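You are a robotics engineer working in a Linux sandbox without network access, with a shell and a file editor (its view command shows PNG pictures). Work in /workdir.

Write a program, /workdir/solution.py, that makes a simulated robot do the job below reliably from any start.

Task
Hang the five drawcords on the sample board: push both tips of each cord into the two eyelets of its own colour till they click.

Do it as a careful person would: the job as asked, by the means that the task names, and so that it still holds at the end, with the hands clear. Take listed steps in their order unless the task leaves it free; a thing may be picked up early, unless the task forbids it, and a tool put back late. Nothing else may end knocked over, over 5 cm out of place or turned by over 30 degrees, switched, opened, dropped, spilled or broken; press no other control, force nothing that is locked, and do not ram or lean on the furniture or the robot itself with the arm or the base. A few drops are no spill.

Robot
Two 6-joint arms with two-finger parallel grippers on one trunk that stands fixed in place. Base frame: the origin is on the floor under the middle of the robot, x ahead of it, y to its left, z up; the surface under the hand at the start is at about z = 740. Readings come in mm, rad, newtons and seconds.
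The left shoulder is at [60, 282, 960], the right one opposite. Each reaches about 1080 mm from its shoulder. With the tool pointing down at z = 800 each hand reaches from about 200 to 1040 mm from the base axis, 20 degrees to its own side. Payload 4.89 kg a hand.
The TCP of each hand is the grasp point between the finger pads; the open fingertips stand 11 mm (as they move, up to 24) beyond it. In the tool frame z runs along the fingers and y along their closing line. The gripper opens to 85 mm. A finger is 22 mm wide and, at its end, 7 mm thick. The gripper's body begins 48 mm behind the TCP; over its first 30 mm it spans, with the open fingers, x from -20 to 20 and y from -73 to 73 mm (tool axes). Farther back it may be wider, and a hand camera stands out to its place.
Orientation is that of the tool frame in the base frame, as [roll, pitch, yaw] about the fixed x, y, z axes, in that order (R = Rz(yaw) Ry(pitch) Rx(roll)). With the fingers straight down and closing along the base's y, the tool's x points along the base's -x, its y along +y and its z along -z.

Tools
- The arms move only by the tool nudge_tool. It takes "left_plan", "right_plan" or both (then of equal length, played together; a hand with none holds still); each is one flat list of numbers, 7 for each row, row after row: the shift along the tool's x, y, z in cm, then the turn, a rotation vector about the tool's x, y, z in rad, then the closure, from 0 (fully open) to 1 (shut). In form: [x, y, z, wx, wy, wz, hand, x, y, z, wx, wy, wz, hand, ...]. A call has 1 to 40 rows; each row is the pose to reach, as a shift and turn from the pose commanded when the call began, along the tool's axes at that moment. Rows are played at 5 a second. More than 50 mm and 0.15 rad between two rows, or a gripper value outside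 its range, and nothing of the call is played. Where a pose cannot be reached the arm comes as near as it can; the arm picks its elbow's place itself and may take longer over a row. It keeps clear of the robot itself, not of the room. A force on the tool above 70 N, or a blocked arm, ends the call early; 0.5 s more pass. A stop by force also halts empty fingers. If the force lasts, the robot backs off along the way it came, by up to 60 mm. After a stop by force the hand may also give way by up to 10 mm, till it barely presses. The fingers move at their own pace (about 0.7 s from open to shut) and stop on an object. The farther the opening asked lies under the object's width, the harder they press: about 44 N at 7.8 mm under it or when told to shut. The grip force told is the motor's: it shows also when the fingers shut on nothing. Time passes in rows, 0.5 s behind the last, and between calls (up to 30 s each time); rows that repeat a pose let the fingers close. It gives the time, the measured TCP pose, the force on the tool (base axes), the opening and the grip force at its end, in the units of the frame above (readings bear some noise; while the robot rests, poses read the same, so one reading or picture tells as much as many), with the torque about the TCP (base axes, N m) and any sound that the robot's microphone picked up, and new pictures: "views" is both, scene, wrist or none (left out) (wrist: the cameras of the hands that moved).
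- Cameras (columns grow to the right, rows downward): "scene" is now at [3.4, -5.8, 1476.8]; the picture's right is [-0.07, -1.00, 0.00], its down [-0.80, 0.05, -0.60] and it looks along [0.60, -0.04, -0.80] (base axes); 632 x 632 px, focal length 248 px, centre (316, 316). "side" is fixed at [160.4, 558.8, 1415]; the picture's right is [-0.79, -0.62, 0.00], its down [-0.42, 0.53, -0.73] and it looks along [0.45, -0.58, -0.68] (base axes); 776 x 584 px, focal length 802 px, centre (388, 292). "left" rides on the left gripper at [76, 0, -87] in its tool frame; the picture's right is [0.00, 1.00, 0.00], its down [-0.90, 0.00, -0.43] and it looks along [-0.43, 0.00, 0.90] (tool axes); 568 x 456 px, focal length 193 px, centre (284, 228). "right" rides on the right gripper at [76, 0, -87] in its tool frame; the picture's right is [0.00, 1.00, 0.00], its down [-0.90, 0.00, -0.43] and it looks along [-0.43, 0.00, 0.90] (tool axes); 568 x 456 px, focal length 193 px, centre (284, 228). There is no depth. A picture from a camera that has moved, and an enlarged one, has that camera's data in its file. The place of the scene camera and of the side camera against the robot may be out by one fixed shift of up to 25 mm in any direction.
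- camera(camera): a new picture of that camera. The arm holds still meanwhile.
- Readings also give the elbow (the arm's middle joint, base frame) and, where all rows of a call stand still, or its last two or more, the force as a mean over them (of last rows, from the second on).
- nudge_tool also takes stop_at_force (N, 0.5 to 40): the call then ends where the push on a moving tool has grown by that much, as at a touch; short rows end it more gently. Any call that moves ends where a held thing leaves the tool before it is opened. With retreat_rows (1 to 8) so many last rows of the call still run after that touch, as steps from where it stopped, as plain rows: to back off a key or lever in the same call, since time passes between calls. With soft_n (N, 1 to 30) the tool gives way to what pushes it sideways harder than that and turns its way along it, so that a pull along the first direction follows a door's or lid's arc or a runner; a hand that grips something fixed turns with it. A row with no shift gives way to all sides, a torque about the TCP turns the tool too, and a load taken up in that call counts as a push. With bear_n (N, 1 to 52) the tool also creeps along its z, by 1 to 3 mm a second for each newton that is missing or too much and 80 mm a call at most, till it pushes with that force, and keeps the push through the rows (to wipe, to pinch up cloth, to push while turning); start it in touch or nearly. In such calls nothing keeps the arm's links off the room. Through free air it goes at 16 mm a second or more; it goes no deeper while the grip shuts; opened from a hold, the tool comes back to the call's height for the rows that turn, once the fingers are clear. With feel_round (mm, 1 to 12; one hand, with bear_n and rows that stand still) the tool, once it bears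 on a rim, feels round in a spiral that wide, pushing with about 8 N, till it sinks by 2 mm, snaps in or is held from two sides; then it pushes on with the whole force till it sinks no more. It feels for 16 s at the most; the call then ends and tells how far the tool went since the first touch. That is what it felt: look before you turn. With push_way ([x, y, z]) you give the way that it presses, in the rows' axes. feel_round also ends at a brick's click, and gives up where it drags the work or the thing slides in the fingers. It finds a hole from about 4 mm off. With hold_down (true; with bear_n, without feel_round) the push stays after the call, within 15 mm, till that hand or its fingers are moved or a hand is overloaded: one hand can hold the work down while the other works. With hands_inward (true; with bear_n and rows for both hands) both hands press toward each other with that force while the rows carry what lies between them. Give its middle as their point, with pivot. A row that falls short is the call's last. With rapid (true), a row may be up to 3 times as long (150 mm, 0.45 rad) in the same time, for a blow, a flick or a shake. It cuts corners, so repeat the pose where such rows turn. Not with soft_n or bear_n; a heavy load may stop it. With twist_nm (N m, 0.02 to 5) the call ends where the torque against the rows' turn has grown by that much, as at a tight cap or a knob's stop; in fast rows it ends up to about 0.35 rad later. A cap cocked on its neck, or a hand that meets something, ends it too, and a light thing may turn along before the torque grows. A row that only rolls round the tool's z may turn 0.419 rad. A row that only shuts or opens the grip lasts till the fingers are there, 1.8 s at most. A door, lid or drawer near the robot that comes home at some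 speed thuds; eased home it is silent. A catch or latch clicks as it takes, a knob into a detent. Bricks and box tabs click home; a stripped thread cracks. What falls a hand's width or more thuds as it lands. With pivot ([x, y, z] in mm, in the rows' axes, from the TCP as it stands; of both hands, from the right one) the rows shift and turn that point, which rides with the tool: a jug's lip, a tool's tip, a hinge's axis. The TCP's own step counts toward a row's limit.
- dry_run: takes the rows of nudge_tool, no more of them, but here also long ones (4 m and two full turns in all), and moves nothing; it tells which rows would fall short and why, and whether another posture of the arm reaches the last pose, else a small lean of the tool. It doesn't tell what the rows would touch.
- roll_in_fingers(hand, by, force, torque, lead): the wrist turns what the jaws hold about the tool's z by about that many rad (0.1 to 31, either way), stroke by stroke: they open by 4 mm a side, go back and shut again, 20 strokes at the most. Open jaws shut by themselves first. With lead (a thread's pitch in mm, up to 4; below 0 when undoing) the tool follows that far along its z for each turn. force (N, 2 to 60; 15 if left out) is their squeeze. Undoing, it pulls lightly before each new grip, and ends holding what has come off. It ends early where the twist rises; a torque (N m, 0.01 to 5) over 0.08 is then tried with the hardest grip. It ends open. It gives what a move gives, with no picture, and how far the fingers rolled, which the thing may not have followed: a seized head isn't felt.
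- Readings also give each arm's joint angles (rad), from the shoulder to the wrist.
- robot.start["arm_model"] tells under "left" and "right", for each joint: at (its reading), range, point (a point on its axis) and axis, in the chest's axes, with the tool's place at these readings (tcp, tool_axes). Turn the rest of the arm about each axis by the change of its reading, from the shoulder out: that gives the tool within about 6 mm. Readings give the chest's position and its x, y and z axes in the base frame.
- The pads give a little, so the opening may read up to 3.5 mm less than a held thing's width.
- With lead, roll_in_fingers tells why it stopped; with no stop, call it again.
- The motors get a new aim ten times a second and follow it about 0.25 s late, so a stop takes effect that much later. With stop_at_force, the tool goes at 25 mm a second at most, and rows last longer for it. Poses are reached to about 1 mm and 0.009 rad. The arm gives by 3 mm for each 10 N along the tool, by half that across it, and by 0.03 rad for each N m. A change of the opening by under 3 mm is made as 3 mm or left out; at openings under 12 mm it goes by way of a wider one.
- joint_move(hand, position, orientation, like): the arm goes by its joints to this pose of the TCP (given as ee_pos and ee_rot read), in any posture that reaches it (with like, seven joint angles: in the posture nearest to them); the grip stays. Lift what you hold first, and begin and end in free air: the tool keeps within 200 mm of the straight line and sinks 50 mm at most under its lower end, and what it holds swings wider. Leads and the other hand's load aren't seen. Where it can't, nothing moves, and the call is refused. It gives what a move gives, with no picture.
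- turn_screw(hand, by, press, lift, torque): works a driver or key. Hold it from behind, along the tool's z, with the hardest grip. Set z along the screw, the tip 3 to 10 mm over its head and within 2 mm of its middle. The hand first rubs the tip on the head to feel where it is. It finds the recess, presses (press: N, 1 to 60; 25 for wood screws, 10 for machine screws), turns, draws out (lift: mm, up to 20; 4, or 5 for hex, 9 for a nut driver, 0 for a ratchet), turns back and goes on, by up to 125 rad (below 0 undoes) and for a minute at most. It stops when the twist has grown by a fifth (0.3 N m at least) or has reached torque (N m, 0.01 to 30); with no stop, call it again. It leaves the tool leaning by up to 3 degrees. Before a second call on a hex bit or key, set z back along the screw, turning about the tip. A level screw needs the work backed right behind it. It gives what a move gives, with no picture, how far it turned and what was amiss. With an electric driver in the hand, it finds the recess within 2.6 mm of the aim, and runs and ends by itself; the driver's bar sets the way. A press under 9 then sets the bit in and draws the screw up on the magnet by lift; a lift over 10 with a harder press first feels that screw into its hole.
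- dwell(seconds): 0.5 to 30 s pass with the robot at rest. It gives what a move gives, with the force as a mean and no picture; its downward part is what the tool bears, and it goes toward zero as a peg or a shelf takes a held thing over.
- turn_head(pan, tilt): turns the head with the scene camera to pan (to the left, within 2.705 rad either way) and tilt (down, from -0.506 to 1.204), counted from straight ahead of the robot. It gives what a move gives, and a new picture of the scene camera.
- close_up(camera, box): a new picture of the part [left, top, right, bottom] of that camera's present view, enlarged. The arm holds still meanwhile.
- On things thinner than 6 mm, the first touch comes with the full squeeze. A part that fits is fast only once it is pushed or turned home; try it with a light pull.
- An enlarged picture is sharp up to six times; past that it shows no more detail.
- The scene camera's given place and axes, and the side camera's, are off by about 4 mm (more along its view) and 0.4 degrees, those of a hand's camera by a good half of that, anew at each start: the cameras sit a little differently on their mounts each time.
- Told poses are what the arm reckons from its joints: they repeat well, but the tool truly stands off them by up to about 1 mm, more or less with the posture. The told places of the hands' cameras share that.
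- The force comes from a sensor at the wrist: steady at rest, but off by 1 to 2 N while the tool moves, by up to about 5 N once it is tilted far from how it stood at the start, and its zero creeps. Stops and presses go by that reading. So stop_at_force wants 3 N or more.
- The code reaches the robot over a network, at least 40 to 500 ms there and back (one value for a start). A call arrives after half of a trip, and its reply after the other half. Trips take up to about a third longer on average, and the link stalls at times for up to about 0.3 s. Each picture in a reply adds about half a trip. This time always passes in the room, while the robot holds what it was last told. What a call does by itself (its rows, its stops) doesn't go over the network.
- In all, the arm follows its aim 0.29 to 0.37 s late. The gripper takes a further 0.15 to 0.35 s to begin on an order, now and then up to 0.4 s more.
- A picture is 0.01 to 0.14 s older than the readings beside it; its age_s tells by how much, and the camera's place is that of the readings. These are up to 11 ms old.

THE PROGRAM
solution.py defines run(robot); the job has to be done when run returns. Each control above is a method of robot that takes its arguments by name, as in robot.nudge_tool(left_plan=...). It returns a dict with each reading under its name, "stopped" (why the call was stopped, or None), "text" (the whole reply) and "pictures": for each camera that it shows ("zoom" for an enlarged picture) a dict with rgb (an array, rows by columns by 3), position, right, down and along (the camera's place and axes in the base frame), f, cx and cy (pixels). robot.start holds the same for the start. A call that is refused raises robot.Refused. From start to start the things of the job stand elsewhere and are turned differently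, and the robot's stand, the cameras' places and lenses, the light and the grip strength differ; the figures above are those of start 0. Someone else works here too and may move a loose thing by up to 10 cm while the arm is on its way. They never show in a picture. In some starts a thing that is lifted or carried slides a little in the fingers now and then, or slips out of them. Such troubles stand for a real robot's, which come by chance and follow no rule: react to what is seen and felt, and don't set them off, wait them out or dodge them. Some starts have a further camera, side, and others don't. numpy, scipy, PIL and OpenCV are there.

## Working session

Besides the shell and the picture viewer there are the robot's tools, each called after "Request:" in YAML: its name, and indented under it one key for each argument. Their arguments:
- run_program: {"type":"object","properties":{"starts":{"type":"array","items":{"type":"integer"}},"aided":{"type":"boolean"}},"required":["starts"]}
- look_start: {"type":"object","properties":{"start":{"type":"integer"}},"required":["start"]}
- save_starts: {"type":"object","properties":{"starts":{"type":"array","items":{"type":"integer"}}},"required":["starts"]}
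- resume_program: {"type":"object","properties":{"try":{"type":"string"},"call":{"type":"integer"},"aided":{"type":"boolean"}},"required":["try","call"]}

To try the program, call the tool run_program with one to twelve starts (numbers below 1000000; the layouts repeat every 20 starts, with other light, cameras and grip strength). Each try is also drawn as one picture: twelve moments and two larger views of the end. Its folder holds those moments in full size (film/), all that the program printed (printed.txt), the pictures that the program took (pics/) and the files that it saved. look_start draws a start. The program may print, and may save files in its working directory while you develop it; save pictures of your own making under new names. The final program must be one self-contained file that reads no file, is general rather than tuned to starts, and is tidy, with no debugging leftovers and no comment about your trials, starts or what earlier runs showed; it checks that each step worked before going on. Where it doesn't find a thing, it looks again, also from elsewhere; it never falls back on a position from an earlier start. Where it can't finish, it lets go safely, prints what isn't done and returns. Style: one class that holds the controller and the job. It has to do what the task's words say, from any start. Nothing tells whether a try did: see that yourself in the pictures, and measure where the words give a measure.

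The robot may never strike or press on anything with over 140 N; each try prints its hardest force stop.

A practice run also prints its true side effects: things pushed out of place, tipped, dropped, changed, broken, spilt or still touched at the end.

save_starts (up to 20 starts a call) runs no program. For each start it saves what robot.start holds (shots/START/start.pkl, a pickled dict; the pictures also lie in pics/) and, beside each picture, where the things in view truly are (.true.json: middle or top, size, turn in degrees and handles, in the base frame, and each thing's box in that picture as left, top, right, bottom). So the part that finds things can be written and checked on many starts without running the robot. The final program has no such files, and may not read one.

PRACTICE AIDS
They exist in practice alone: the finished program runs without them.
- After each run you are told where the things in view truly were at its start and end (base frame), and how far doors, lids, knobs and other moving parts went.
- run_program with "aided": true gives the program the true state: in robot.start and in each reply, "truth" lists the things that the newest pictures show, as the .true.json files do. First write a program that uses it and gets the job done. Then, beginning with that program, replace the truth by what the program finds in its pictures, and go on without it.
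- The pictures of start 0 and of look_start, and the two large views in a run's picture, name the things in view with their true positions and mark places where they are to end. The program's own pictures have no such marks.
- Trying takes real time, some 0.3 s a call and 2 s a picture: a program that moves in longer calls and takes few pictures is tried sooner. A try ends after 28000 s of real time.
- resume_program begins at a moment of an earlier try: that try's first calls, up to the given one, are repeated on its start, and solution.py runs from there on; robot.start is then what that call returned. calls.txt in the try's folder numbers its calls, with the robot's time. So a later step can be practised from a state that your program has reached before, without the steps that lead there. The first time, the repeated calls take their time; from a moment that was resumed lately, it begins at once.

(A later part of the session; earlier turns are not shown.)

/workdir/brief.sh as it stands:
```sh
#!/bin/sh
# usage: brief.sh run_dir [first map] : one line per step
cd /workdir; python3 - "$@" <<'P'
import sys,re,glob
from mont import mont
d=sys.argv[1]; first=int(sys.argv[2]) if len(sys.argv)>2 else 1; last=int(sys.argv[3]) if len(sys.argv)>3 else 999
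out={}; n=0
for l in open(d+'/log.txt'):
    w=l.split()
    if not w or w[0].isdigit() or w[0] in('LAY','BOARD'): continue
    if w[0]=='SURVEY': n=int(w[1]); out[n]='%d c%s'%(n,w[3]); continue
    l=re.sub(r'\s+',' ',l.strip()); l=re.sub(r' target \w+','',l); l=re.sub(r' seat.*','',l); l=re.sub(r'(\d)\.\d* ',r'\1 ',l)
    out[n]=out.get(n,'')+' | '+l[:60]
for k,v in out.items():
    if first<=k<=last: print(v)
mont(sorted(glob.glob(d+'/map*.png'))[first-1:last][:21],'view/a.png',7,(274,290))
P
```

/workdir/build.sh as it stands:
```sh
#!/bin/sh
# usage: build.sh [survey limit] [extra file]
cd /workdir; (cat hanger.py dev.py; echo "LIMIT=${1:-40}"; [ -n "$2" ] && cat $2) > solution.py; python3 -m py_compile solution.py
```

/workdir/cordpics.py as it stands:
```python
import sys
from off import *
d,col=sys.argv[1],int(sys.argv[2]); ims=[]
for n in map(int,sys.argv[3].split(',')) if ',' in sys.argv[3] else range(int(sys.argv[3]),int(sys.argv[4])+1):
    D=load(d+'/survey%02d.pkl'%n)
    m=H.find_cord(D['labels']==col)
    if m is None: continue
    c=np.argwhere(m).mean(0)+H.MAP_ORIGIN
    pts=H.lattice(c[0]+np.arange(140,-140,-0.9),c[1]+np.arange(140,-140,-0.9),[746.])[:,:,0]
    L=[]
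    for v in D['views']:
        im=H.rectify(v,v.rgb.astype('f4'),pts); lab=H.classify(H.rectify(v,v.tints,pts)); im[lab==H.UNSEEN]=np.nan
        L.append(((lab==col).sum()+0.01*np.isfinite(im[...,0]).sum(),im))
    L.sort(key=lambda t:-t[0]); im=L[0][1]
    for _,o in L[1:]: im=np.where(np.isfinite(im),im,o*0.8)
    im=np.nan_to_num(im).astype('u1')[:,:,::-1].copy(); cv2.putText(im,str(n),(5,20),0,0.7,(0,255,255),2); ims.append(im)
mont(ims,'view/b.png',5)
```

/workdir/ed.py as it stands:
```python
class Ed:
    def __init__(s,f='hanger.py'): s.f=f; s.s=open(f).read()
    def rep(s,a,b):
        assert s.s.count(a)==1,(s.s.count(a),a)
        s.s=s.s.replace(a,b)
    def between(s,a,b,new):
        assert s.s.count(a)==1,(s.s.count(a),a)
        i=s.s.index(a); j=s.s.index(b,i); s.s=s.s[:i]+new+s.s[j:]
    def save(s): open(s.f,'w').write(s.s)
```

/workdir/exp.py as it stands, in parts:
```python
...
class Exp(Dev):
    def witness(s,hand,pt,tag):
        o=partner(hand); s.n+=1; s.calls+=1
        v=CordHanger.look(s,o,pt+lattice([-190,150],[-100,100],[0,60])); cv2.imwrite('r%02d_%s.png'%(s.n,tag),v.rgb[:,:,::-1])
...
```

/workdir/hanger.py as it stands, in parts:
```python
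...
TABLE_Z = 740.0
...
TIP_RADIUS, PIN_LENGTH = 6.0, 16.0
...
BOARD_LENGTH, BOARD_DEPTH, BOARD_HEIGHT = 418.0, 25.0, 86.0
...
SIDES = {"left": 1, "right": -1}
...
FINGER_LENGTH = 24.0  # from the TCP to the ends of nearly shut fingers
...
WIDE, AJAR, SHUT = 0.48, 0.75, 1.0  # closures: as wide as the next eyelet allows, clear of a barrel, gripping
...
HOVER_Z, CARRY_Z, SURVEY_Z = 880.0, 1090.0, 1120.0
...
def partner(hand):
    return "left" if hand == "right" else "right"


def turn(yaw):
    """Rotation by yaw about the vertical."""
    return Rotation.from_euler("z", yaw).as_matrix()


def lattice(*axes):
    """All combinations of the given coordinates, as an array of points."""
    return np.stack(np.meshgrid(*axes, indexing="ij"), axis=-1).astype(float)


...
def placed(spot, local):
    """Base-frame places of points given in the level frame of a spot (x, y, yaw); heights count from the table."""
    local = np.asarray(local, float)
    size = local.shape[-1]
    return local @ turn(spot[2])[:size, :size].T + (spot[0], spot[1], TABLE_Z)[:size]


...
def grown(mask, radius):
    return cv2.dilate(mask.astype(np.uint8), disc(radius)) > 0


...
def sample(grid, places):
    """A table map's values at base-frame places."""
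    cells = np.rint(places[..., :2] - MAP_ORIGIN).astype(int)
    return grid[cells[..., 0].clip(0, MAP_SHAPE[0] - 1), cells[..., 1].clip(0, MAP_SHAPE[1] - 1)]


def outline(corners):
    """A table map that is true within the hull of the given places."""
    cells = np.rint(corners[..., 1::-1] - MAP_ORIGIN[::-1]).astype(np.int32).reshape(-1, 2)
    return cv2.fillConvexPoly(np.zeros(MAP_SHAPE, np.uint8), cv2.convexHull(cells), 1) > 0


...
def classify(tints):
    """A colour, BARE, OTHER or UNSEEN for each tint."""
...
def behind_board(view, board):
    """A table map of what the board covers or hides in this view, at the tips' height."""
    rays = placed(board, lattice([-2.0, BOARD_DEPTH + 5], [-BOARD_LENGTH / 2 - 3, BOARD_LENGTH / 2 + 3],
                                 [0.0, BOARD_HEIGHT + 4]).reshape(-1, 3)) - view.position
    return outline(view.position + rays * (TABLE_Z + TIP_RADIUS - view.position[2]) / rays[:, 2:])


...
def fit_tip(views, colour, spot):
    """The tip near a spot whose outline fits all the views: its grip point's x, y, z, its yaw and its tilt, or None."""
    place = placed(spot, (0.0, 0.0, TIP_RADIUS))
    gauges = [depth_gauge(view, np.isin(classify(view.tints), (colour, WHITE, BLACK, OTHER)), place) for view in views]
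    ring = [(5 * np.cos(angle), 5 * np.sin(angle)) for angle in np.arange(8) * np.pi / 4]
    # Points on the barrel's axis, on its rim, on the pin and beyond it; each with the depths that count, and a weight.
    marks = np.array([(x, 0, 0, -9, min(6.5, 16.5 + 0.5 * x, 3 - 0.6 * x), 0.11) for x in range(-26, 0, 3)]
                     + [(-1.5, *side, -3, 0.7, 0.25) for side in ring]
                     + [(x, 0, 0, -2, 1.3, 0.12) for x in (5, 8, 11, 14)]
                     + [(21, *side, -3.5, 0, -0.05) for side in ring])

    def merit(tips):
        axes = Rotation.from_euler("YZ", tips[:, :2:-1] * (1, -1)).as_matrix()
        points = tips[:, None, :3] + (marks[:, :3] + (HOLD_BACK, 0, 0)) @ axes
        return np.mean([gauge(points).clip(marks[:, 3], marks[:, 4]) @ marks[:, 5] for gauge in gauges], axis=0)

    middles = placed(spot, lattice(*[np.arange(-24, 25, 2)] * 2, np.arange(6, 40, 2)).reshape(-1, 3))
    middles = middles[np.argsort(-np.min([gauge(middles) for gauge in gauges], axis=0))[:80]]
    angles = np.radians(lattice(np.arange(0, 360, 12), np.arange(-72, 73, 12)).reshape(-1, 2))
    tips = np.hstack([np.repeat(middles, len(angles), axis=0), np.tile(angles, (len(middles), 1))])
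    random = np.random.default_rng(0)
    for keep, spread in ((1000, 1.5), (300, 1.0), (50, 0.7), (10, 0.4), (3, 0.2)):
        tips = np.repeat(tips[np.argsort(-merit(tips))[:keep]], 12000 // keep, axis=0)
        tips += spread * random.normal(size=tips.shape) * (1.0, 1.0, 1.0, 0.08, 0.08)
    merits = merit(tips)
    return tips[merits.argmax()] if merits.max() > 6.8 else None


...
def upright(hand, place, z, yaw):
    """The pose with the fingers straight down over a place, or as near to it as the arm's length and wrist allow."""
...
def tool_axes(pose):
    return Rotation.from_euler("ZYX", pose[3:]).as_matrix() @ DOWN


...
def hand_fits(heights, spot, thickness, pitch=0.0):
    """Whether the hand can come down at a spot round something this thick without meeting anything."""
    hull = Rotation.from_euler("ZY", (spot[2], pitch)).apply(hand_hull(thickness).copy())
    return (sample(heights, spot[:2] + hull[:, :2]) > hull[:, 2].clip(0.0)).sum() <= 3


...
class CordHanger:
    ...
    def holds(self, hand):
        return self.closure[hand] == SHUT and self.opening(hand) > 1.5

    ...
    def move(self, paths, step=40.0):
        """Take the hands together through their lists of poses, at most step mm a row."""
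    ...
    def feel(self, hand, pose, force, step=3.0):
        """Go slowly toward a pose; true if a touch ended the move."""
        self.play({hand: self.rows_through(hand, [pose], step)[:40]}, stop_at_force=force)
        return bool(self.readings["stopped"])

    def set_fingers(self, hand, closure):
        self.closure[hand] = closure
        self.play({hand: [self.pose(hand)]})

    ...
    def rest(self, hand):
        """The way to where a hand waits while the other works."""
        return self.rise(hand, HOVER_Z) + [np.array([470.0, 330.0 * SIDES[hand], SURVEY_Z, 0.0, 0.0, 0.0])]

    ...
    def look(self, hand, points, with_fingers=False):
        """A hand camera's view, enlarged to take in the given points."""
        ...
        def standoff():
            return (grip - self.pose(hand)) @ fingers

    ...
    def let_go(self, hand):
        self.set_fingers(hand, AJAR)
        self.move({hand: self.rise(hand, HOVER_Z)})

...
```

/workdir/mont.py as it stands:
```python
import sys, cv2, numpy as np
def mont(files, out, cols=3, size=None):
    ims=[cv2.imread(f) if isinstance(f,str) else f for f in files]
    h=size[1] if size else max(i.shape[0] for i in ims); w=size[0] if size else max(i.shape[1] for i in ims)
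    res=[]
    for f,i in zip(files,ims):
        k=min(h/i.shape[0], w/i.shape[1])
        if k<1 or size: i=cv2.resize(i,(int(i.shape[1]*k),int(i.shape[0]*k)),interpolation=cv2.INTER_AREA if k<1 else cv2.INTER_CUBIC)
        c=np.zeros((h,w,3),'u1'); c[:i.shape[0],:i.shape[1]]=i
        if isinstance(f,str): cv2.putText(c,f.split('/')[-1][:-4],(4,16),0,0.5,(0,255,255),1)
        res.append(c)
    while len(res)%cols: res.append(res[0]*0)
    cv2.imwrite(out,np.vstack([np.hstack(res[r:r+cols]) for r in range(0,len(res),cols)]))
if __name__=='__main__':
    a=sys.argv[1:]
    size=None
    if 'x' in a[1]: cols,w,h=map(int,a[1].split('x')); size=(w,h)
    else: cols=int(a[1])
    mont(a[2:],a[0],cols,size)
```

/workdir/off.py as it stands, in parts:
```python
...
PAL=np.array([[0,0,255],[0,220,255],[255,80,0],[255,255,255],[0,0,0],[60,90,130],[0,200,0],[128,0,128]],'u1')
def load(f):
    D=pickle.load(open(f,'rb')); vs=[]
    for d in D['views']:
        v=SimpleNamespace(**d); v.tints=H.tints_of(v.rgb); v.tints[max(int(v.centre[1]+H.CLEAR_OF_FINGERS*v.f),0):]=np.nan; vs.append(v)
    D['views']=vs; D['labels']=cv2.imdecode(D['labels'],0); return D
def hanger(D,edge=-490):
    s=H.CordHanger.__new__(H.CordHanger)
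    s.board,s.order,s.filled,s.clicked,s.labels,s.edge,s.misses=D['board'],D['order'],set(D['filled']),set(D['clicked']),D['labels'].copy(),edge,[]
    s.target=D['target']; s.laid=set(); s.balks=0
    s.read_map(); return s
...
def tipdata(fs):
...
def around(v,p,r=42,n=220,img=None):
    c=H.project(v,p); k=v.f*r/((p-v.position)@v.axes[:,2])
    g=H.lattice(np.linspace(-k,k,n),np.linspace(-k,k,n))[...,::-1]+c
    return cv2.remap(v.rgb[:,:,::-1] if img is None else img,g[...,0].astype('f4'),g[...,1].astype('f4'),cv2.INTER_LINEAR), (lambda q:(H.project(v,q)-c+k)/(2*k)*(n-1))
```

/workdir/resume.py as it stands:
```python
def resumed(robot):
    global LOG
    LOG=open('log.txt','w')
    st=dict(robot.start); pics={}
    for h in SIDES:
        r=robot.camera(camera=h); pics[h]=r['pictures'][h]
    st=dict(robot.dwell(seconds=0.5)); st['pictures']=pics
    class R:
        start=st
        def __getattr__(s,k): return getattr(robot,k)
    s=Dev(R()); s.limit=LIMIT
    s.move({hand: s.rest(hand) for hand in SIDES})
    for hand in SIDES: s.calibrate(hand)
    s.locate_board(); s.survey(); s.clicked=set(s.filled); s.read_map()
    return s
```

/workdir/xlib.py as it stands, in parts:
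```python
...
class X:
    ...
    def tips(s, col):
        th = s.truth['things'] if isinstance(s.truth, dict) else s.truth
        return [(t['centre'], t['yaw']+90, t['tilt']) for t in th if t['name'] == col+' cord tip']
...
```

```bash
cd /workdir; ./brief.sh runs/026_start31; python3 - <<'E'
from off import *
D=load('runs/026_start31/survey01.pkl')
T=tipdata(['runs/026_start31/tip01.pkl'])[0]
print(T['spot'],[bool(H.sample(H.grown(H.behind_board(v,D['board']),20),T['spot'])) for v in T['views']],[v.position for v in T['views']])
for vs in ([0,1],[1,2],[0,2],[0,1,2]):
    print(vs,H.fit_tip([T['views'][k] for k in vs],T['colour'],T['spot']))
E
awk '/^SURVEY 3 /,/SETBACK/' runs/026_start31/log.txt | cut -c1-220; python3 cordpics.py runs/026_start31 2 1 1
```

```text
1 c17 | PICK right blue [834 -31 0.84] tip | SETBACK the blue cord's tip can't be taken as it lies
2 c32 | PICK right blue [835 -31 0.86] tip | SETBACK the blue cord's tip can't be taken as it lies
3 c47 | PICK right blue [892 -79 -2.74] pinch | SETBACK the fingers did not come down on the table
[834.67 -31.71   0.84] [False, True] [array([783.95, -88.25, 964.19]), array([664.54,  17.47, 963.69])]
[0, 1] [833.   -31.06 746.31   0.84  -0.03]
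SURVEY 3 call 47 t 412.8 cpu 1.2 filled [0, 1, 2, 3] clicked 4 edge -483.0 {'blue': 2411, 'white': 2279, 'black': 2001}
  PICK right blue [892.   -79.    -2.74] pinch target blue
    48 421.7 l 26 [ 469.8  330.2 1119.1   -0.     0.    -0. ] err [-0.2  0.2 -0.9] F [-0.3, 0.7, 0.7] w 20.7   
    48 421.7 r 26 [889.3  -80.4  880.1   -2.74   0.    -0.  ] err [-0.29 -0.41  0.1 ] F [0.2, -0.2, -0.3] w 21.5   
    50 424.6 r 4 [890.   -76.6  784.3   -2.61  -0.    -0.  ] err [ 0.  -0.6  0.3] F [0.2, -0.4, 0.1] w 21.5   
    51 427.2 r 9 [890.7  -75.5  767.5   -2.62   0.     0.  ] err [0.7 0.5 9.5] F [-0.2, -0.4, 1.1] w 21.5 {'stop_at_force': 4.0}  9 (right hand): the force on the tool changed by as muc 
  SETBACK the fingers did not come down on the tableTraceback (most recent call last):
  File "<stdin>", line 6, in <module>
IndexError: list index out of range
```

```bash
cd /workdir; python3 - <<'E'
from ed import Ed
e=Ed()
e.between('def behind_board(view, board):','def table_labels','''def behind_board(camera, board):
    """A table map of what the board covers or hides from a camera at this place, at the tips' height."""
    rays = placed(board, lattice([-2.0, BOARD_DEPTH + 5], [-BOARD_LENGTH / 2 - 3, BOARD_LENGTH / 2 + 3],
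                                 [0.0, BOARD_HEIGHT + 4]).reshape(-1, 3)) - camera
    return outline(camera + rays * (TABLE_Z + TIP_RADIUS - camera[2]) / rays[:, 2:])


''')
e.rep("labels[behind_board(view, board)]","labels[behind_board(view.position, board)]")
e.between('''        walls = np.where(self.heights > BOARD_HEIGHT, self.heights, 0.0)
''','''        tip = fit_tip(''','''        walls = np.where(self.heights > BOARD_HEIGHT, self.heights, 0.0)

        def serves(pose):
            camera = pose[:3] + tool_axes(pose) @ self.lens[hand].position
            return (-190.0 < SIDES[hand] * pose[1] < 360.0 and hand_fits(walls, pose[[0, 1, 3]], 0.0)
                    and not sample(grown(behind_board(camera, self.board), 20), spot))

        views = []
        for stands in (((0, -160), (100, -140), (0, -90)), ((0, 0), (100, 0)), ((0, 160), (100, 140), (0, 90))):
            pose = next(filter(serves, (upright(hand, at, HOVER_Z, spot[2]) for at in placed(spot, stands))), None)
            if pose is not None:
                over = [] if views else [upright(hand, pose, HOVER_Z + 100.0, spot[2])]
                self.move({partner(hand): self.rest(partner(hand)), hand: over + [pose]})
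                views.append(self.look(hand, placed(spot, lattice([-55, 55], [-55, 55], [0, 40]))))
''')
e.rep('''        if (not self.feel(hand, grip - (touch - 6.0) * fingers, 4.0)
                or standoff() > max(touch + 2.5, FINGER_LENGTH - 3.5)):
''','''        highest = max(touch + 2.5, FINGER_LENGTH - 3.5) if by_tip else touch + 6.0
        if not self.feel(hand, grip - (touch - 6.0) * fingers, 4.0) or standoff() > highest:
''')
e.save()
E
./build.sh 3 exp.py
```

```text
(no output)
```

Request:
resume_program:
  try: "runs/023_start31"
  call: 180
  aided: true

```text
start 31: the program ran to its end; ended at 465 s after 66 calls; force stops 0; side effects: none; picture: runs/027_start31/film.png
truly, at the start (base frame, mm): red drawcord middle [622.0, 106.0, 743.0]; red cord tip middle [712.0, 94.0, 746.0], turned -121.0 degrees; red cord tip middle [691.0, 58.0, 746.0], turned -121.0 degrees; yellow drawcord middle [563.0, 161.0, 743.0]; yellow cord tip middle [650.0, 180.0, 746.0], turned -91.0 degrees; yellow cord tip middle [649.0, 138.0, 746.0], turned -91.0 degrees; blue drawcord middle [884.0, -64.0, 755.0]; blue cord tip middle [838.0, -25.0, 746.0], turned -42.0 degrees; blue cord tip middle [854.0, -70.0, 752.0], turned -69.0 degrees; white drawcord middle [630.0, -37.0, 743.0]; white cord tip middle [713.0, -69.0, 746.0], turned -125.0 degrees; white cord tip middle [689.0, -104.0, 746.0], turned -125.0 degrees; black drawcord middle [510.0, -155.0, 743.0]; black cord tip middle [599.0, -148.0, 746.0], turned -98.0 degrees; black cord tip middle [593.0, -189.0, 746.0], turned -98.0 degrees; spring rack middle [550.0, 347.0, 750.0], turned -90.0 degrees
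truly, at the end (base frame, mm): red drawcord middle [651.0, 139.0, 779.0]; red cord tip middle [734.0, 172.0, 792.0], turned -90.0 degrees; red cord tip middle [734.0, 132.0, 792.0], turned -90.0 degrees; yellow drawcord middle [649.0, 73.0, 780.0]; yellow cord tip middle [734.0, 92.0, 792.0], turned -90.0 degrees; yellow cord tip middle [734.0, 52.0, 792.0], turned -90.0 degrees; blue drawcord middle [458.0, -128.0, 755.0]; blue cord tip middle [522.0, -137.0, 746.0], turned 170.0 degrees; blue cord tip middle [465.0, -92.0, 751.0], turned 171.0 degrees; white drawcord middle [368.0, -233.0, 743.0]; white cord tip middle [467.0, -212.0, 746.0], turned -98.0 degrees; white cord tip middle [421.0, -320.0, 746.0], turned -128.0 degrees; black drawcord middle [341.0, 55.0, 743.0]; black cord tip middle [427.0, 121.0, 746.0], turned -73.0 degrees; black cord tip middle [412.0, -30.0, 746.0], turned -121.0 degrees; spring rack middle [550.0, 347.0, 750.0], turned -90.0 degrees
the blue cord's tip can't be taken as it lies
the blue cord's tip can't be taken as it lies
limit
```

```bash
cd /workdir; ./brief.sh runs/027_start31; python3 - <<'E'
from off import *
D=load('runs/027_start31/survey01.pkl'); s=hanger(D)
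T=tipdata(['runs/027_start31/tip01.pkl'])[0]
print(T['spot'],[v.position for v in T['views']])
walls = np.where(s.heights > H.BOARD_HEIGHT, s.heights, 0.0); spot=T['spot']
for at in H.placed(spot,((0, -160), (100, -140), (0, -90), (0, 0), (100, 0), (0, 160), (100, 140), (0, 90))):
    pose=H.upright('right',at,880,spot[2]); cam=pose[:3]+H.tool_axes(pose)@(76,0,-87)
    print(pose[:2],H.hand_fits(walls,pose[[0,1,3]],0.0),H.sample(H.grown(H.behind_board(cam,s.board),20),spot),H.sample(H.grown(H.behind_board(cam,s.board),10),spot))
im=PAL[s.labels].copy(); im[s.heights>H.LOW]=(im[s.heights>H.LOW]*0.5+(0,100,0)).astype('u1'); im[s.heights>100]=(0,0,128)
cv2.imwrite('view/b.png',im[::-1,::-1])
E
```

```text
1 c17 | PICK right blue [834 -31 0.85] tip | SETBACK the blue cord's tip can't be taken as it lies
2 c34 | PICK right blue [835 -31 0.85] tip | SETBACK the blue cord's tip can't be taken as it lies
3 c51 | PICK right blue [892 -79 -2.74] pinch
[834.59 -31.56   0.85] [array([ 864.75, -207.47,  964.2 ]), array([784.08, -91.14, 964.48]), array([724.53,  63.84, 964.2 ])]
[ 914.76 -149.44] True False False
[894.37 -91.89] True False False
[895.02 -93.56] True False False
[834.59 -31.56] True False False
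[844.9   13.31] True False False
[713.91  73.5 ] True True True
[775.   120.92] True False False
[766.71  27.54] True False False
```

View /workdir/view/b.png

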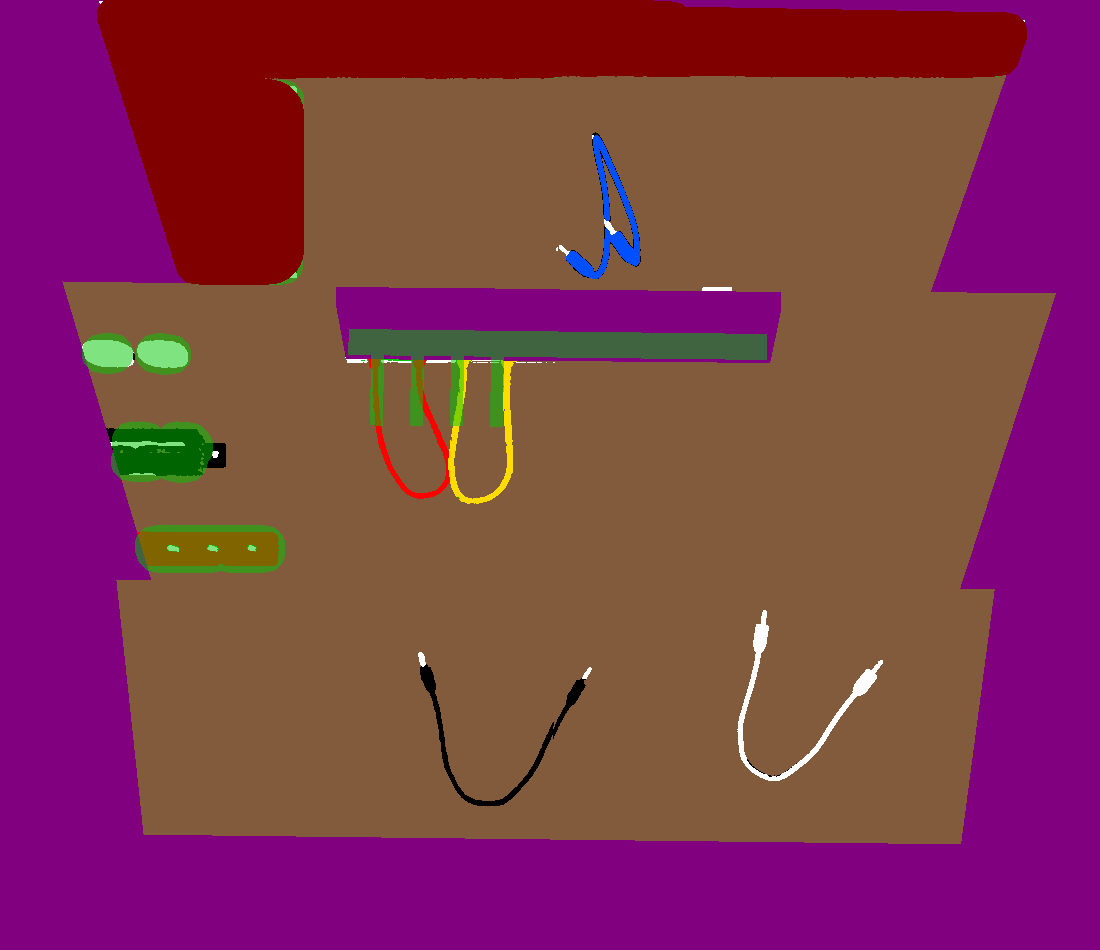

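```bash
cd /workdir; cat > tv3.py <<'E'
import sys
from off import *
import re
src=open('hanger.py').read().replace("return tips[merits.argmax()] if merits.max() > 6.8 else None","return np.append(tips[merits.argmax()],merits.max())")
G={}; exec(src,G)
ims=[]
for f in sys.argv[1:]:
  for T in tipdata([f]):
    tip=G['fit_tip'](T['views'],T['colour'],T['spot'])
    print(f,len(T['views']),(tip[:3]-(0,0,740),np.degrees(tip[3:5]),tip[5]))
    row=[];row2=[]
    for v in T['views']:
        p=H.placed(T['spot'],(0,0,6.0))
        im,pr=around(v,p,n=260); lab,_=around(v,p,n=260,img=PAL[H.classify(v.tints)])
        d=np.array([np.cos(tip[3])*np.cos(tip[4]),np.sin(tip[3])*np.cos(tip[4]),np.sin(tip[4])])
        a,b=pr(tip[:3]-14*d),pr(tip[:3]+30*d); cv2.line(im,tuple(a.astype(int)),tuple(b.astype(int)),(0,255,0),1)
        row.append(im); row2.append(lab)
    while len(row)<3: row.append(row[0]*0); row2.append(row[0]*0)
    ims+=row+row2
mont(ims,'view/b.png',6)
E
python3 tv3.py runs/027_start31/tip0{1,2}.pkl runs/025_start31/tip05.pkl
```

```text
runs/027_start31/tip01.pkl 3 (array([829.32, -38.24,   9.93]), array([ 73.07, -54.62]), np.float64(5.730571514790721))
runs/027_start31/tip02.pkl 3 (array([835.45, -29.44,  -0.41]), array([226.19,  30.83]), np.float64(6.761186753875901))
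runs/025_start31/tip05.pkl 3 (array([ 523.56, -134.53,    4.89]), array([260.48,   0.81]), np.float64(8.933279467660311))
```

View /workdir/view/b.png

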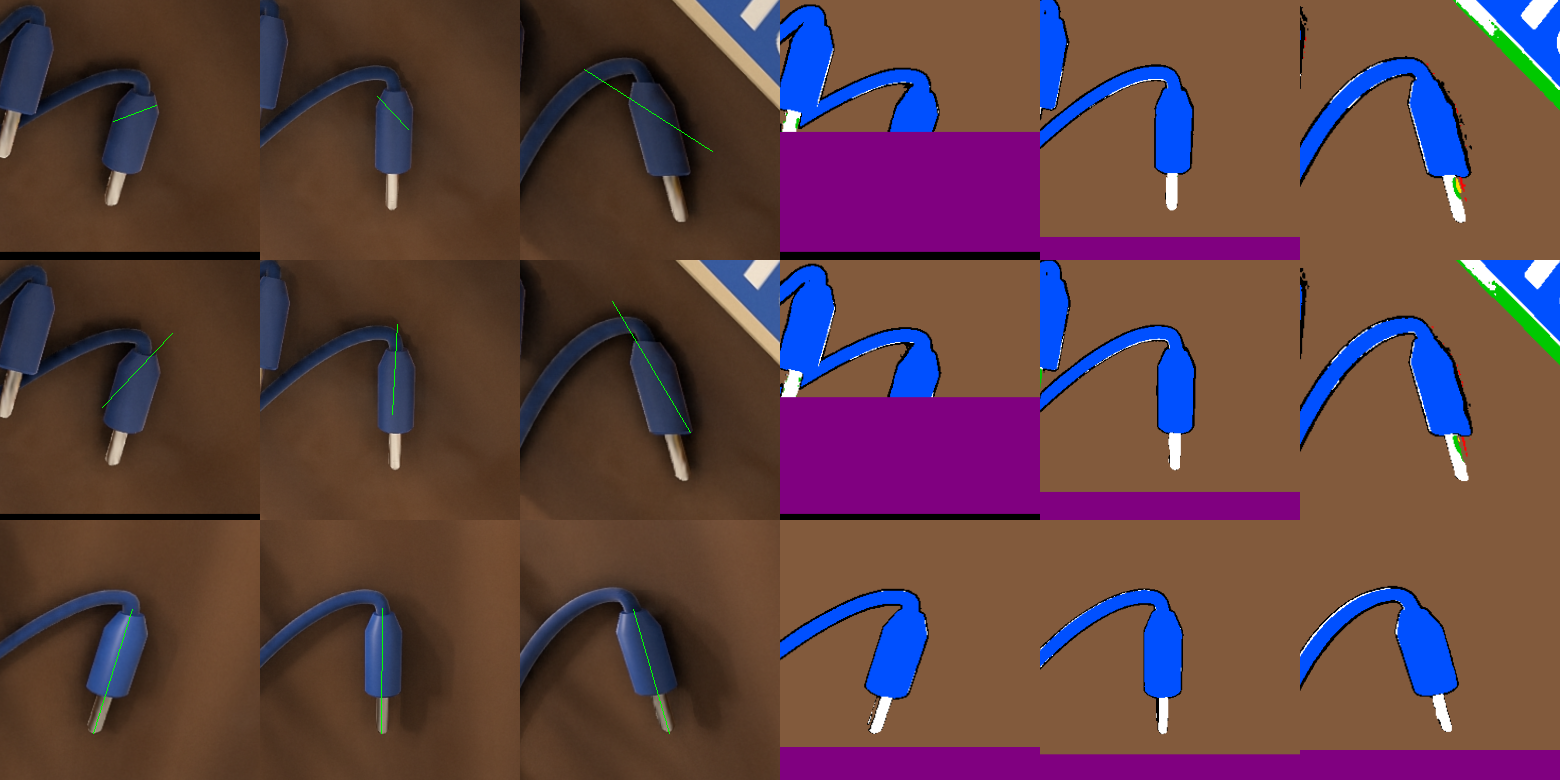

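```bash
cd /workdir; python3 - <<'E'
from ed import Ed
e=Ed()
e.rep('''            return (-190.0 < SIDES[hand] * pose[1] < 360.0 and hand_fits(walls, pose[[0, 1, 3]], 0.0)
                    and not sample(grown(behind_board(camera, self.board), 20), spot))
''','''            return (-190.0 < SIDES[hand] * pose[1] < 360.0 and hand_fits(walls, pose[[0, 1, 3]], 0.0)
                    and (pose[:2] - spot[:2]) @ turn(spot[2])[:2, 0] > -8.0
                    and not sample(grown(behind_board(camera, self.board), 20), spot))
''')
e.save()
E
./build.sh 3 exp.py
```

```text
(no output)
```

Request:
resume_program:
  try: "runs/023_start31"
  call: 180
  aided: true

```text
start 31: the program ran to its end; ended at 495 s after 76 calls; force stops 1, the hardest at 72 N; side effects: none; picture: runs/028_start31/film.png
truly, at the start (base frame, mm): red drawcord middle [622.0, 106.0, 743.0]; red cord tip middle [712.0, 94.0, 746.0], turned -121.0 degrees; red cord tip middle [691.0, 58.0, 746.0], turned -121.0 degrees; yellow drawcord middle [563.0, 161.0, 743.0]; yellow cord tip middle [650.0, 180.0, 746.0], turned -91.0 degrees; yellow cord tip middle [649.0, 138.0, 746.0], turned -91.0 degrees; blue drawcord middle [884.0, -64.0, 755.0]; blue cord tip middle [838.0, -25.0, 746.0], turned -42.0 degrees; blue cord tip middle [854.0, -70.0, 752.0], turned -69.0 degrees; white drawcord middle [630.0, -37.0, 743.0]; white cord tip middle [713.0, -69.0, 746.0], turned -125.0 degrees; white cord tip middle [689.0, -104.0, 746.0], turned -125.0 degrees; black drawcord middle [510.0, -155.0, 743.0]; black cord tip middle [599.0, -148.0, 746.0], turned -98.0 degrees; black cord tip middle [593.0, -189.0, 746.0], turned -98.0 degrees; spring rack middle [550.0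, 347.0, 750.0], turned -90.0 degrees
truly, at the end (base frame, mm): red drawcord middle [651.0, 139.0, 779.0]; red cord tip middle [734.0, 172.0, 792.0], turned -90.0 degrees; red cord tip middle [734.0, 132.0, 792.0], turned -90.0 degrees; yellow drawcord middle [649.0, 74.0, 780.0]; yellow cord tip middle [734.0, 92.0, 792.0], turned -90.0 degrees; yellow cord tip middle [734.0, 53.0, 792.0], turned -91.0 degrees; blue drawcord middle [553.0, -15.0, 748.0]; blue cord tip middle [639.0, 78.0, 749.0], turned -60.0 degrees; blue cord tip middle [481.0, -8.0, 759.0], turned -107.0 degrees; white drawcord middle [368.0, -233.0, 743.0]; white cord tip middle [467.0, -212.0, 746.0], turned -98.0 degrees; white cord tip middle [421.0, -320.0, 746.0], turned -128.0 degrees; black drawcord middle [341.0, 55.0, 743.0]; black cord tip middle [427.0, 121.0, 746.0], turned -73.0 degrees; black cord tip middle [412.0, -30.0, 746.0], turned -121.0 degrees; large lock spring middle [550.0, 290.0, 763.0], turned -90.0 degrees
a move was stopped: stopped in row 11 (right hand): the force on the tool passed its limit at 72 N (the readings are from after the stop); the commanded pose is now the measured one
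the blue cord can't be taken where it was seen
the blue cord can't be taken where it was seen
limit
```

```bash
cd /workdir; ./brief.sh runs/028_start31; awk '/UNFOLD/,/^SURVEY/' runs/028_start31/log.txt | cut -c1-220 | head -24; python3 mont.py view/c.png 3x520x330 runs/028_start31/r*.png
```

```text
1 c17 | PICK right blue [835 -31 0.86] tip | SIGHT yaw 48 h 4 tilt 0 | PLUG right 4 True t 4.4 | UNFOLD right 4 | held | SETBACK a move was stopped: stopped in row 11 (right hand): 
2 c59 | PICK right blue [633 72 0 ] tip | SETBACK the blue cord can't be taken where it was seen
3 c69 | PICK right blue [474 -5 2.64] tip | SETBACK the blue cord can't be taken where it was seen
  UNFOLD right 4
    33 408.4 r 1 [727.8   12.7  811.9   -0.01   0.01  -0.  ] err [-0.1  0.   1. ] F [-0.1, 0.2, -0.2] w 44.4   
    34 415.0 r 28 [644.    12.9  772.4   -0.02  -0.    -0.  ] err [ 0.32  0.06 -0.27] F [0.8, -0.3, -0.4] w 44.4   
    35 417.3 r 1 [644.1   12.8  772.4   -0.02  -0.    -0.  ] err [ 0.1 -0.1  0. ] F [0.8, -0.5, 0.0] w 3.3   
    36 419.2 r 4 [643.6   12.7  800.5   -0.01  -0.     0.  ] err [-0.08 -0.14 -0.17] F [-0.2, -0.2, -1.4] w 3.3   
    37 423.8 r 39 [633.9   12.4  800.4   -0.01  -0.    -0.  ] err [17.21 -0.7  -0.27] F [2.0, -1.0, -0.6] w 3.3 {'stop_at_force': 3.0}  18 (right hand): the force on the tool changed by as mu 
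  held
    38 428.1 l 16 [561.2  269.1  929.5   -1.57  -0.9    0.01] err [ 0.31 -0.59 -0.5 ] F [-1.8, -0.7, 0.8] w 85.1   
    40 431.8 r 10 [651.7  -16.2  766.5    0.44   0.01   0.01] err [-0.85  0.92  1.  ] F [0.4, 1.3, 2.4] w 3.3   
    42 434.1 r 1 [651.8  -17.2  765.4    0.44   0.01   0.01] err [ 0.1 -1.  -1.1] F [0.1, 0.0, -0.1] w 15.2   
    43 438.4 r 25 [589.6  -45.9  765.7    0.44  -0.     0.01] err [46.8  22.93  0.2 ] F [0.8, -0.1, -0.3] w 15.2 {'stop_at_force': 4.0}  17 (right hand): the force on the tool changed by as mu 
    45 440.9 r 1 [590.   -45.8  765.6    0.44  -0.     0.01] err [ 0.4  0.1 -0.1] F [0.6, -0.5, -0.5] w 2.2   
    46 443.1 r 40 [587.9  -46.6  766.3    0.44  -0.     0.01] err [26.49 12.98 -0.42] F [2.8, 0.8, -0.2] w 2.2 {'stop_at_force': 3.0}  6 (right hand): the force on the tool changed by as muc 
    48 448.2 r 11 [577.9  -54.5  780.2    0.44  -0.06  -0.  ] err [35.1  14.33 14.7 ] F [18.7, 9.1, 2.1] w 2.2   11 (right hand): the force on the tool passed its limit ['stops so far: 1, the hardest at 72 N']
  SETBACK a move was stopped: stopped in row 11 (right hand): the force on the tool passed its limit at 72 N (the readings are from after the stop); the commanded pose is now the measured one
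    49 450.4 l 1 [561.   269.8  929.7   -1.57  -0.9    0.  ] err [-0.2  0.3  0.3] F [-2.6, -1.3, -0.4] w 21.1   ['stops so far: 1, the hardest at 72 N']
    50 453.3 r 9 [551.5  -55.5  788.3    0.44   0.01   0.  ] err [-5.53 -1.81 -2.37] F [0.8, 0.1, -0.4] w 2.2   ['heard: pop', 'stops so far: 1, the hardest at 72 N']
    51 456.0 r 8 [557.5  -54.   765.4    0.44  -0.    -0.01] err [ 0.47 -0.31 -0.27] F [-0.3, -0.3, -0.3] w 2.2 {'stop_at_force': 4.0}  ['stops so far: 1, the hardest at 72 N']
    52 457.7 r 1 [557.5  -54.   765.4    0.44  -0.    -0.01] err [0. 0. 0.] F [0.0, -0.1, -0.6] w 21.1   ['stops so far: 1, the hardest at 72 N']
    53 459.6 r 4 [557.7  -54.8  880.2    0.44   0.     0.01] err [ 0.2 -0.8  0.2] F [-0.3, -0.2, -0.6] w 21.1   ['stops so far: 1, the hardest at 72 N']
    54 464.1 l 17 [ 603.9   162.4  1120.1    -0.01    0.25    0.  ] err [-0.24 -0.83  0.1 ] F [0.1, 0.1, -0.8] w 21.1   ['stops so far: 1, the hardest at 72 N']
    54 464.1 r 17 [ 600.5  -175.6  1119.9    -0.01    0.25   -0.  ] err [-0.34  1.16 -0.1 ] F [0.1, 0.5, -0.7] w 21.1   ['stops so far: 1, the hardest at 72 N']
    57 467.5 l 3 [ 603.9   163.4  1120.3    -0.01   -0.1     0.  ] err [-0.24  0.17  0.3 ] F [0.1, 0.4, 0.2] w 21.1   ['stops so far: 1, the hardest at 72 N']
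    57 467.5 r 3 [ 601.1  -176.8  1120.6    -0.01   -0.1    -0.  ] err [ 0.26 -0.04  0.6 ] F [0.0, -0.5, -1.2] w 21.1   ['stops so far: 1, the hardest at 72 N']
```

View /workdir/view/c.png

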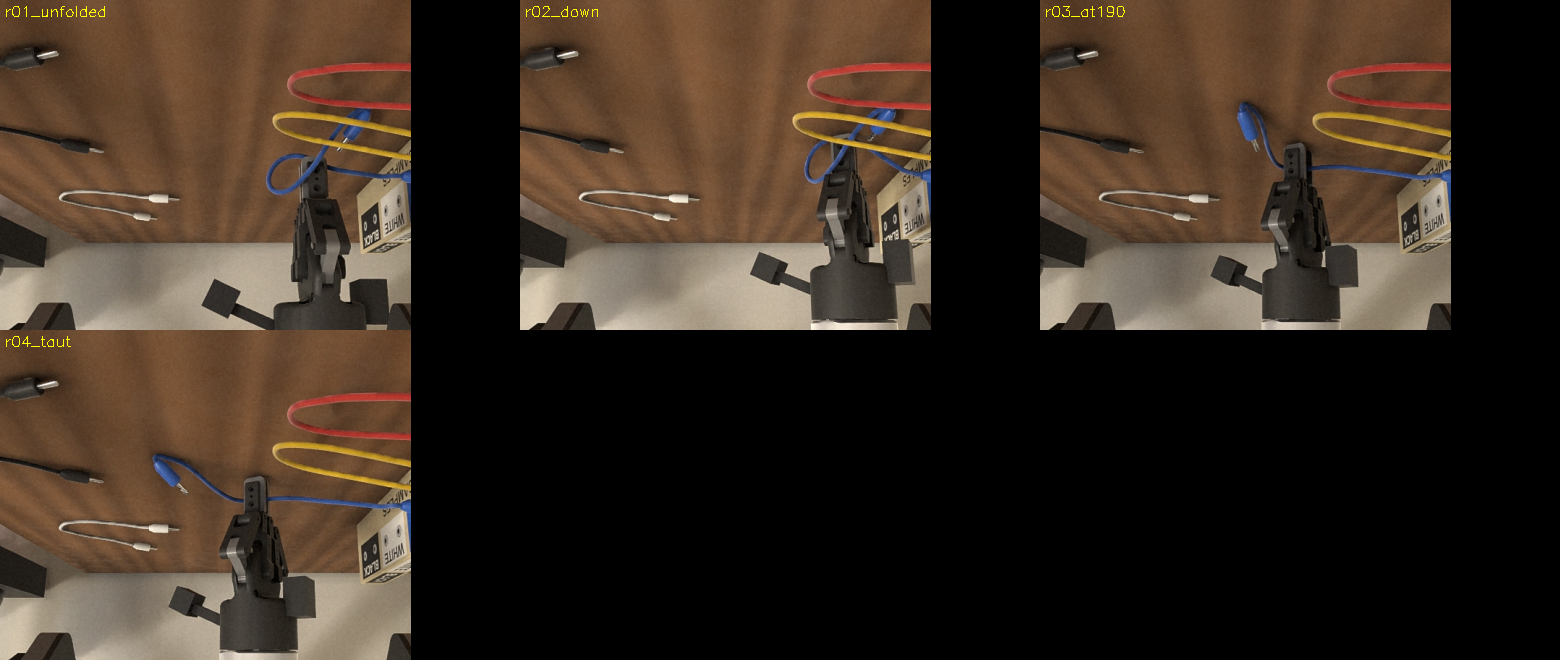

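```bash
cd /workdir; python3 - <<'E'
from ed import Ed
e=Ed('exp2.py')
e.between("        s.witness(hand,mid,'unfolded')","        s.let_go(hand); s.witness",'''        def dist(): return np.linalg.norm(s.pose(hand)[:2]-root)
        s.feel(hand,at(dist()-12.0),4.0,step=5.0)
        s.set_fingers(hand,0.65)
        for k in range(3):
            stop=s.feel(hand,at(200.0),4.0,step=5.0); s.witness(hand,mid,'at%d'%dist())
            if not stop: break
        s.set_fingers(hand,SHUT)
        if s.holds(hand):
            s.feel(hand,at(dist()+30.0,1.0),3.0,step=0.8); s.witness(hand,mid,'taut')
        s.set_fingers(hand,0.82)
        for d in (240,260,280,300,320,350):
            stop=s.feel(hand,at(d),4.0,step=5.0); s.witness(hand,mid,'at%d'%dist())
''')
e.save()
E
cat resume.py exp2.py > exp.py; ./build.sh 3 exp.py
```

```text
(no output)
```

Request:
resume_program:
  try: "runs/023_start31"
  call: 180
  aided: true

```text
start 31: the program ran to its end; ended at 551 s after 102 calls; force stops 0; side effects: none; picture: runs/029_start31/film.png
truly, at the start (base frame, mm): red drawcord middle [622.0, 106.0, 743.0]; red cord tip middle [712.0, 94.0, 746.0], turned -121.0 degrees; red cord tip middle [691.0, 58.0, 746.0], turned -121.0 degrees; yellow drawcord middle [563.0, 161.0, 743.0]; yellow cord tip middle [650.0, 180.0, 746.0], turned -91.0 degrees; yellow cord tip middle [649.0, 138.0, 746.0], turned -91.0 degrees; blue drawcord middle [884.0, -64.0, 755.0]; blue cord tip middle [838.0, -25.0, 746.0], turned -42.0 degrees; blue cord tip middle [854.0, -70.0, 752.0], turned -69.0 degrees; white drawcord middle [630.0, -37.0, 743.0]; white cord tip middle [713.0, -69.0, 746.0], turned -125.0 degrees; white cord tip middle [689.0, -104.0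, 746.0], turned -125.0 degrees; black drawcord middle [510.0, -155.0, 743.0]; black cord tip middle [599.0, -148.0, 746.0], turned -98.0 degrees; black cord tip middle [593.0, -189.0, 746.0], turned -98.0 degrees; spring rack middle [550.0, 347.0, 750.0], turned -90.0 degrees
truly, at the end (base frame, mm): red drawcord middle [651.0, 139.0, 779.0]; red cord tip middle [734.0, 172.0, 792.0], turned -90.0 degrees; red cord tip middle [734.0, 132.0, 792.0], turned -90.0 degrees; yellow drawcord middle [649.0, 74.0, 780.0]; yellow cord tip middle [734.0, 92.0, 792.0], turned -90.0 degrees; yellow cord tip middle [734.0, 53.0, 792.0], turned -90.0 degrees; blue drawcord middle [482.0, -116.0, 748.0]; blue cord tip middle [493.0, -239.0, 751.0], turned 123.0 degrees; blue cord tip middle [535.0, -58.0, 758.0], turned 131.0 degrees; white drawcord middle [367.0, -233.0, 743.0]; white cord tip middle [467.0, -211.0, 746.0], turned -97.0 degrees; white cord tip middle [421.0, -320.0, 746.0], turned -128.0 degrees; black drawcord middle [341.0, 55.0, 743.0]; black cord tip middle [427.0, 121.0, 746.0], turned -73.0 degrees; black cord tip middle [412.0, -30.0, 746.0], turned -121.0 degrees; spring rack middle [550.0, 347.0, 750.0], turned -90.0 degrees
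limit
```

```bash
cd /workdir; ./brief.sh runs/029_start31; awk '/UNFOLD/,/^SURVEY/' runs/029_start31/log.txt | cut -c1-200 | head -24; python3 mont.py view/c.png 4x410x330 runs/029_start31/r*.png; python3 cordpics.py runs/029_start31 2 1 3
```

```text
1 c17 | PICK right blue [835 -31 0.87] tip | SIGHT yaw 48 h 4 tilt 0 | PLUG right 4 True t 4.4 | UNFOLD right 4 | held
2 c73 | FREE blue 4 [-248 -104.] -140 | UNPLUG right 4
3 c87 | PICK right blue [ 522 -101 0.87] pinch
  UNFOLD right 4
    33 408.8 r 1 [728.2   12.8  812.    -0.01   0.02  -0.  ] err [0.  0.3 1.7] F [0.3, -0.1, -0.6] w 44.4   
    34 415.5 r 28 [643.8   12.4  773.1   -0.01   0.     0.  ] err [ 0.24 -0.69  0.17] F [0.9, -0.6, -0.6] w 44.4   
    35 417.6 r 1 [644.    12.2  773.1   -0.01   0.     0.  ] err [ 0.2 -0.2  0. ] F [0.9, -0.8, -0.7] w 3.3   
    36 419.4 r 4 [642.5   13.1  800.4   -0.01   0.     0.  ] err [-1.06  0.01 -0.53] F [-0.7, -0.1, -1.2] w 3.3   
    37 423.6 r 38 [634.2   13.5  800.6   -0.01   0.     0.  ] err [17.64  0.11 -0.33] F [2.1, -0.2, -0.3] w 3.3 {'stop_at_force': 3.0}  16 (right hand): the force on the tool changed by as mu 
  held
    38 427.9 l 16 [561.4  270.2  930.4   -1.58  -0.9    0.01] err [0.73 0.14 0.4 ] F [-1.4, -0.8, 0.8] w 85.1   
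    39 431.4 r 10 [652.8  -15.9  767.2    0.44   0.    -0.  ] err [-0.24  0.68  1.7 ] F [0.0, 0.7, 0.8] w 3.3 {'stop_at_force': 4.0}  10 (right hand): the force on the tool changed by as mu 
    40 433.3 r 1 [652.7  -15.8  767.1    0.44   0.    -0.  ] err [-0.1  0.1 -0.1] F [0.0, 0.1, -0.1] w 30.0   
    41 437.5 r 27 [591.4  -45.3  766.3    0.43   0.    -0.  ] err [57.89 27.39  0.8 ] F [1.1, 0.8, -1.1] w 30.0 {'stop_at_force': 4.0}  16 (right hand): the force on the tool changed by as mu 
    43 439.8 r 13 [585.4  -47.3  765.6    0.43   0.    -0.  ] err [51.89 25.39  0.1 ] F [0.8, -0.3, -0.3] w 30.0 {'stop_at_force': 4.0}  4 (right hand): the force on the tool changed by as muc 
    45 443.9 r 12 [533.5  -72.9  764.4    0.43  -0.     0.  ] err [-0.01 -0.21 -1.1 ] F [0.8, 0.3, -0.2] w 30.0 {'stop_at_force': 4.0}  
    47 446.7 r 1 [533.5  -72.7  764.8    0.43  -0.     0.  ] err [0.  0.2 0.4] F [0.5, 0.3, -0.2] w 4.1   
    48 451.7 r 38 [522.3  -78.8  766.1    0.43  -0.01   0.  ] err [15.96  6.65 -0.4 ] F [2.6, 1.0, 0.2] w 4.1 {'stop_at_force': 3.0}  21 (right hand): the force on the tool changed by as mu 
    50 454.3 r 1 [521.5  -78.8  765.2    0.44  -0.01   0.  ] err [-0.8  0.  -0.9] F [0.6, 0.5, -0.4] w 15.9   
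    51 456.6 r 6 [496.9  -89.7  765.9    0.43   0.     0.  ] err [-0.41 -0.01  0.4 ] F [0.3, 0.5, -0.5] w 15.9 {'stop_at_force': 4.0}  
    53 459.1 r 4 [479.7  -98.5  765.9    0.43   0.    -0.  ] err [ 0.5  -0.31  0.4 ] F [0.2, 0.6, -0.6] w 15.9 {'stop_at_force': 4.0}  
    55 461.9 r 5 [ 461.1  -106.5   765.      0.44    0.     -0.  ] err [ 0.    0.19 -0.5 ] F [0.8, 0.0, -0.2] w 15.9 {'stop_at_force': 4.0}  
    57 464.6 r 5 [ 443.1  -114.9   765.9     0.44   -0.01    0.  ] err [0.11 0.29 0.4 ] F [-0.1, -0.1, -0.4] w 15.9 {'stop_at_force': 4.0}  
    59 467.3 r 5 [ 425.2  -123.3   765.5     0.43    0.      0.01] err [0.31 0.39 0.  ] F [0.5, 0.4, -0.5] w 15.9 {'stop_at_force': 4.0}  
    61 470.5 r 7 [ 397.3  -136.8   765.3     0.43    0.     -0.  ] err [-0.43 -0.36 -0.2 ] F [0.1, -0.1, -0.7] w 15.9 {'stop_at_force': 4.0}  
    63 472.8 r 1 [ 397.3  -136.8   765.3     0.43    0.     -0.  ] err [0. 0. 0.] F [0.3, -0.1, -0.5] w 20.7   
    64 474.7 r 4 [ 397.2  -136.9   880.3     0.43    0.     -0.  ] err [-0.1 -0.1  0.3] F [0.1, 0.0, -1.1] w 20.7   
```

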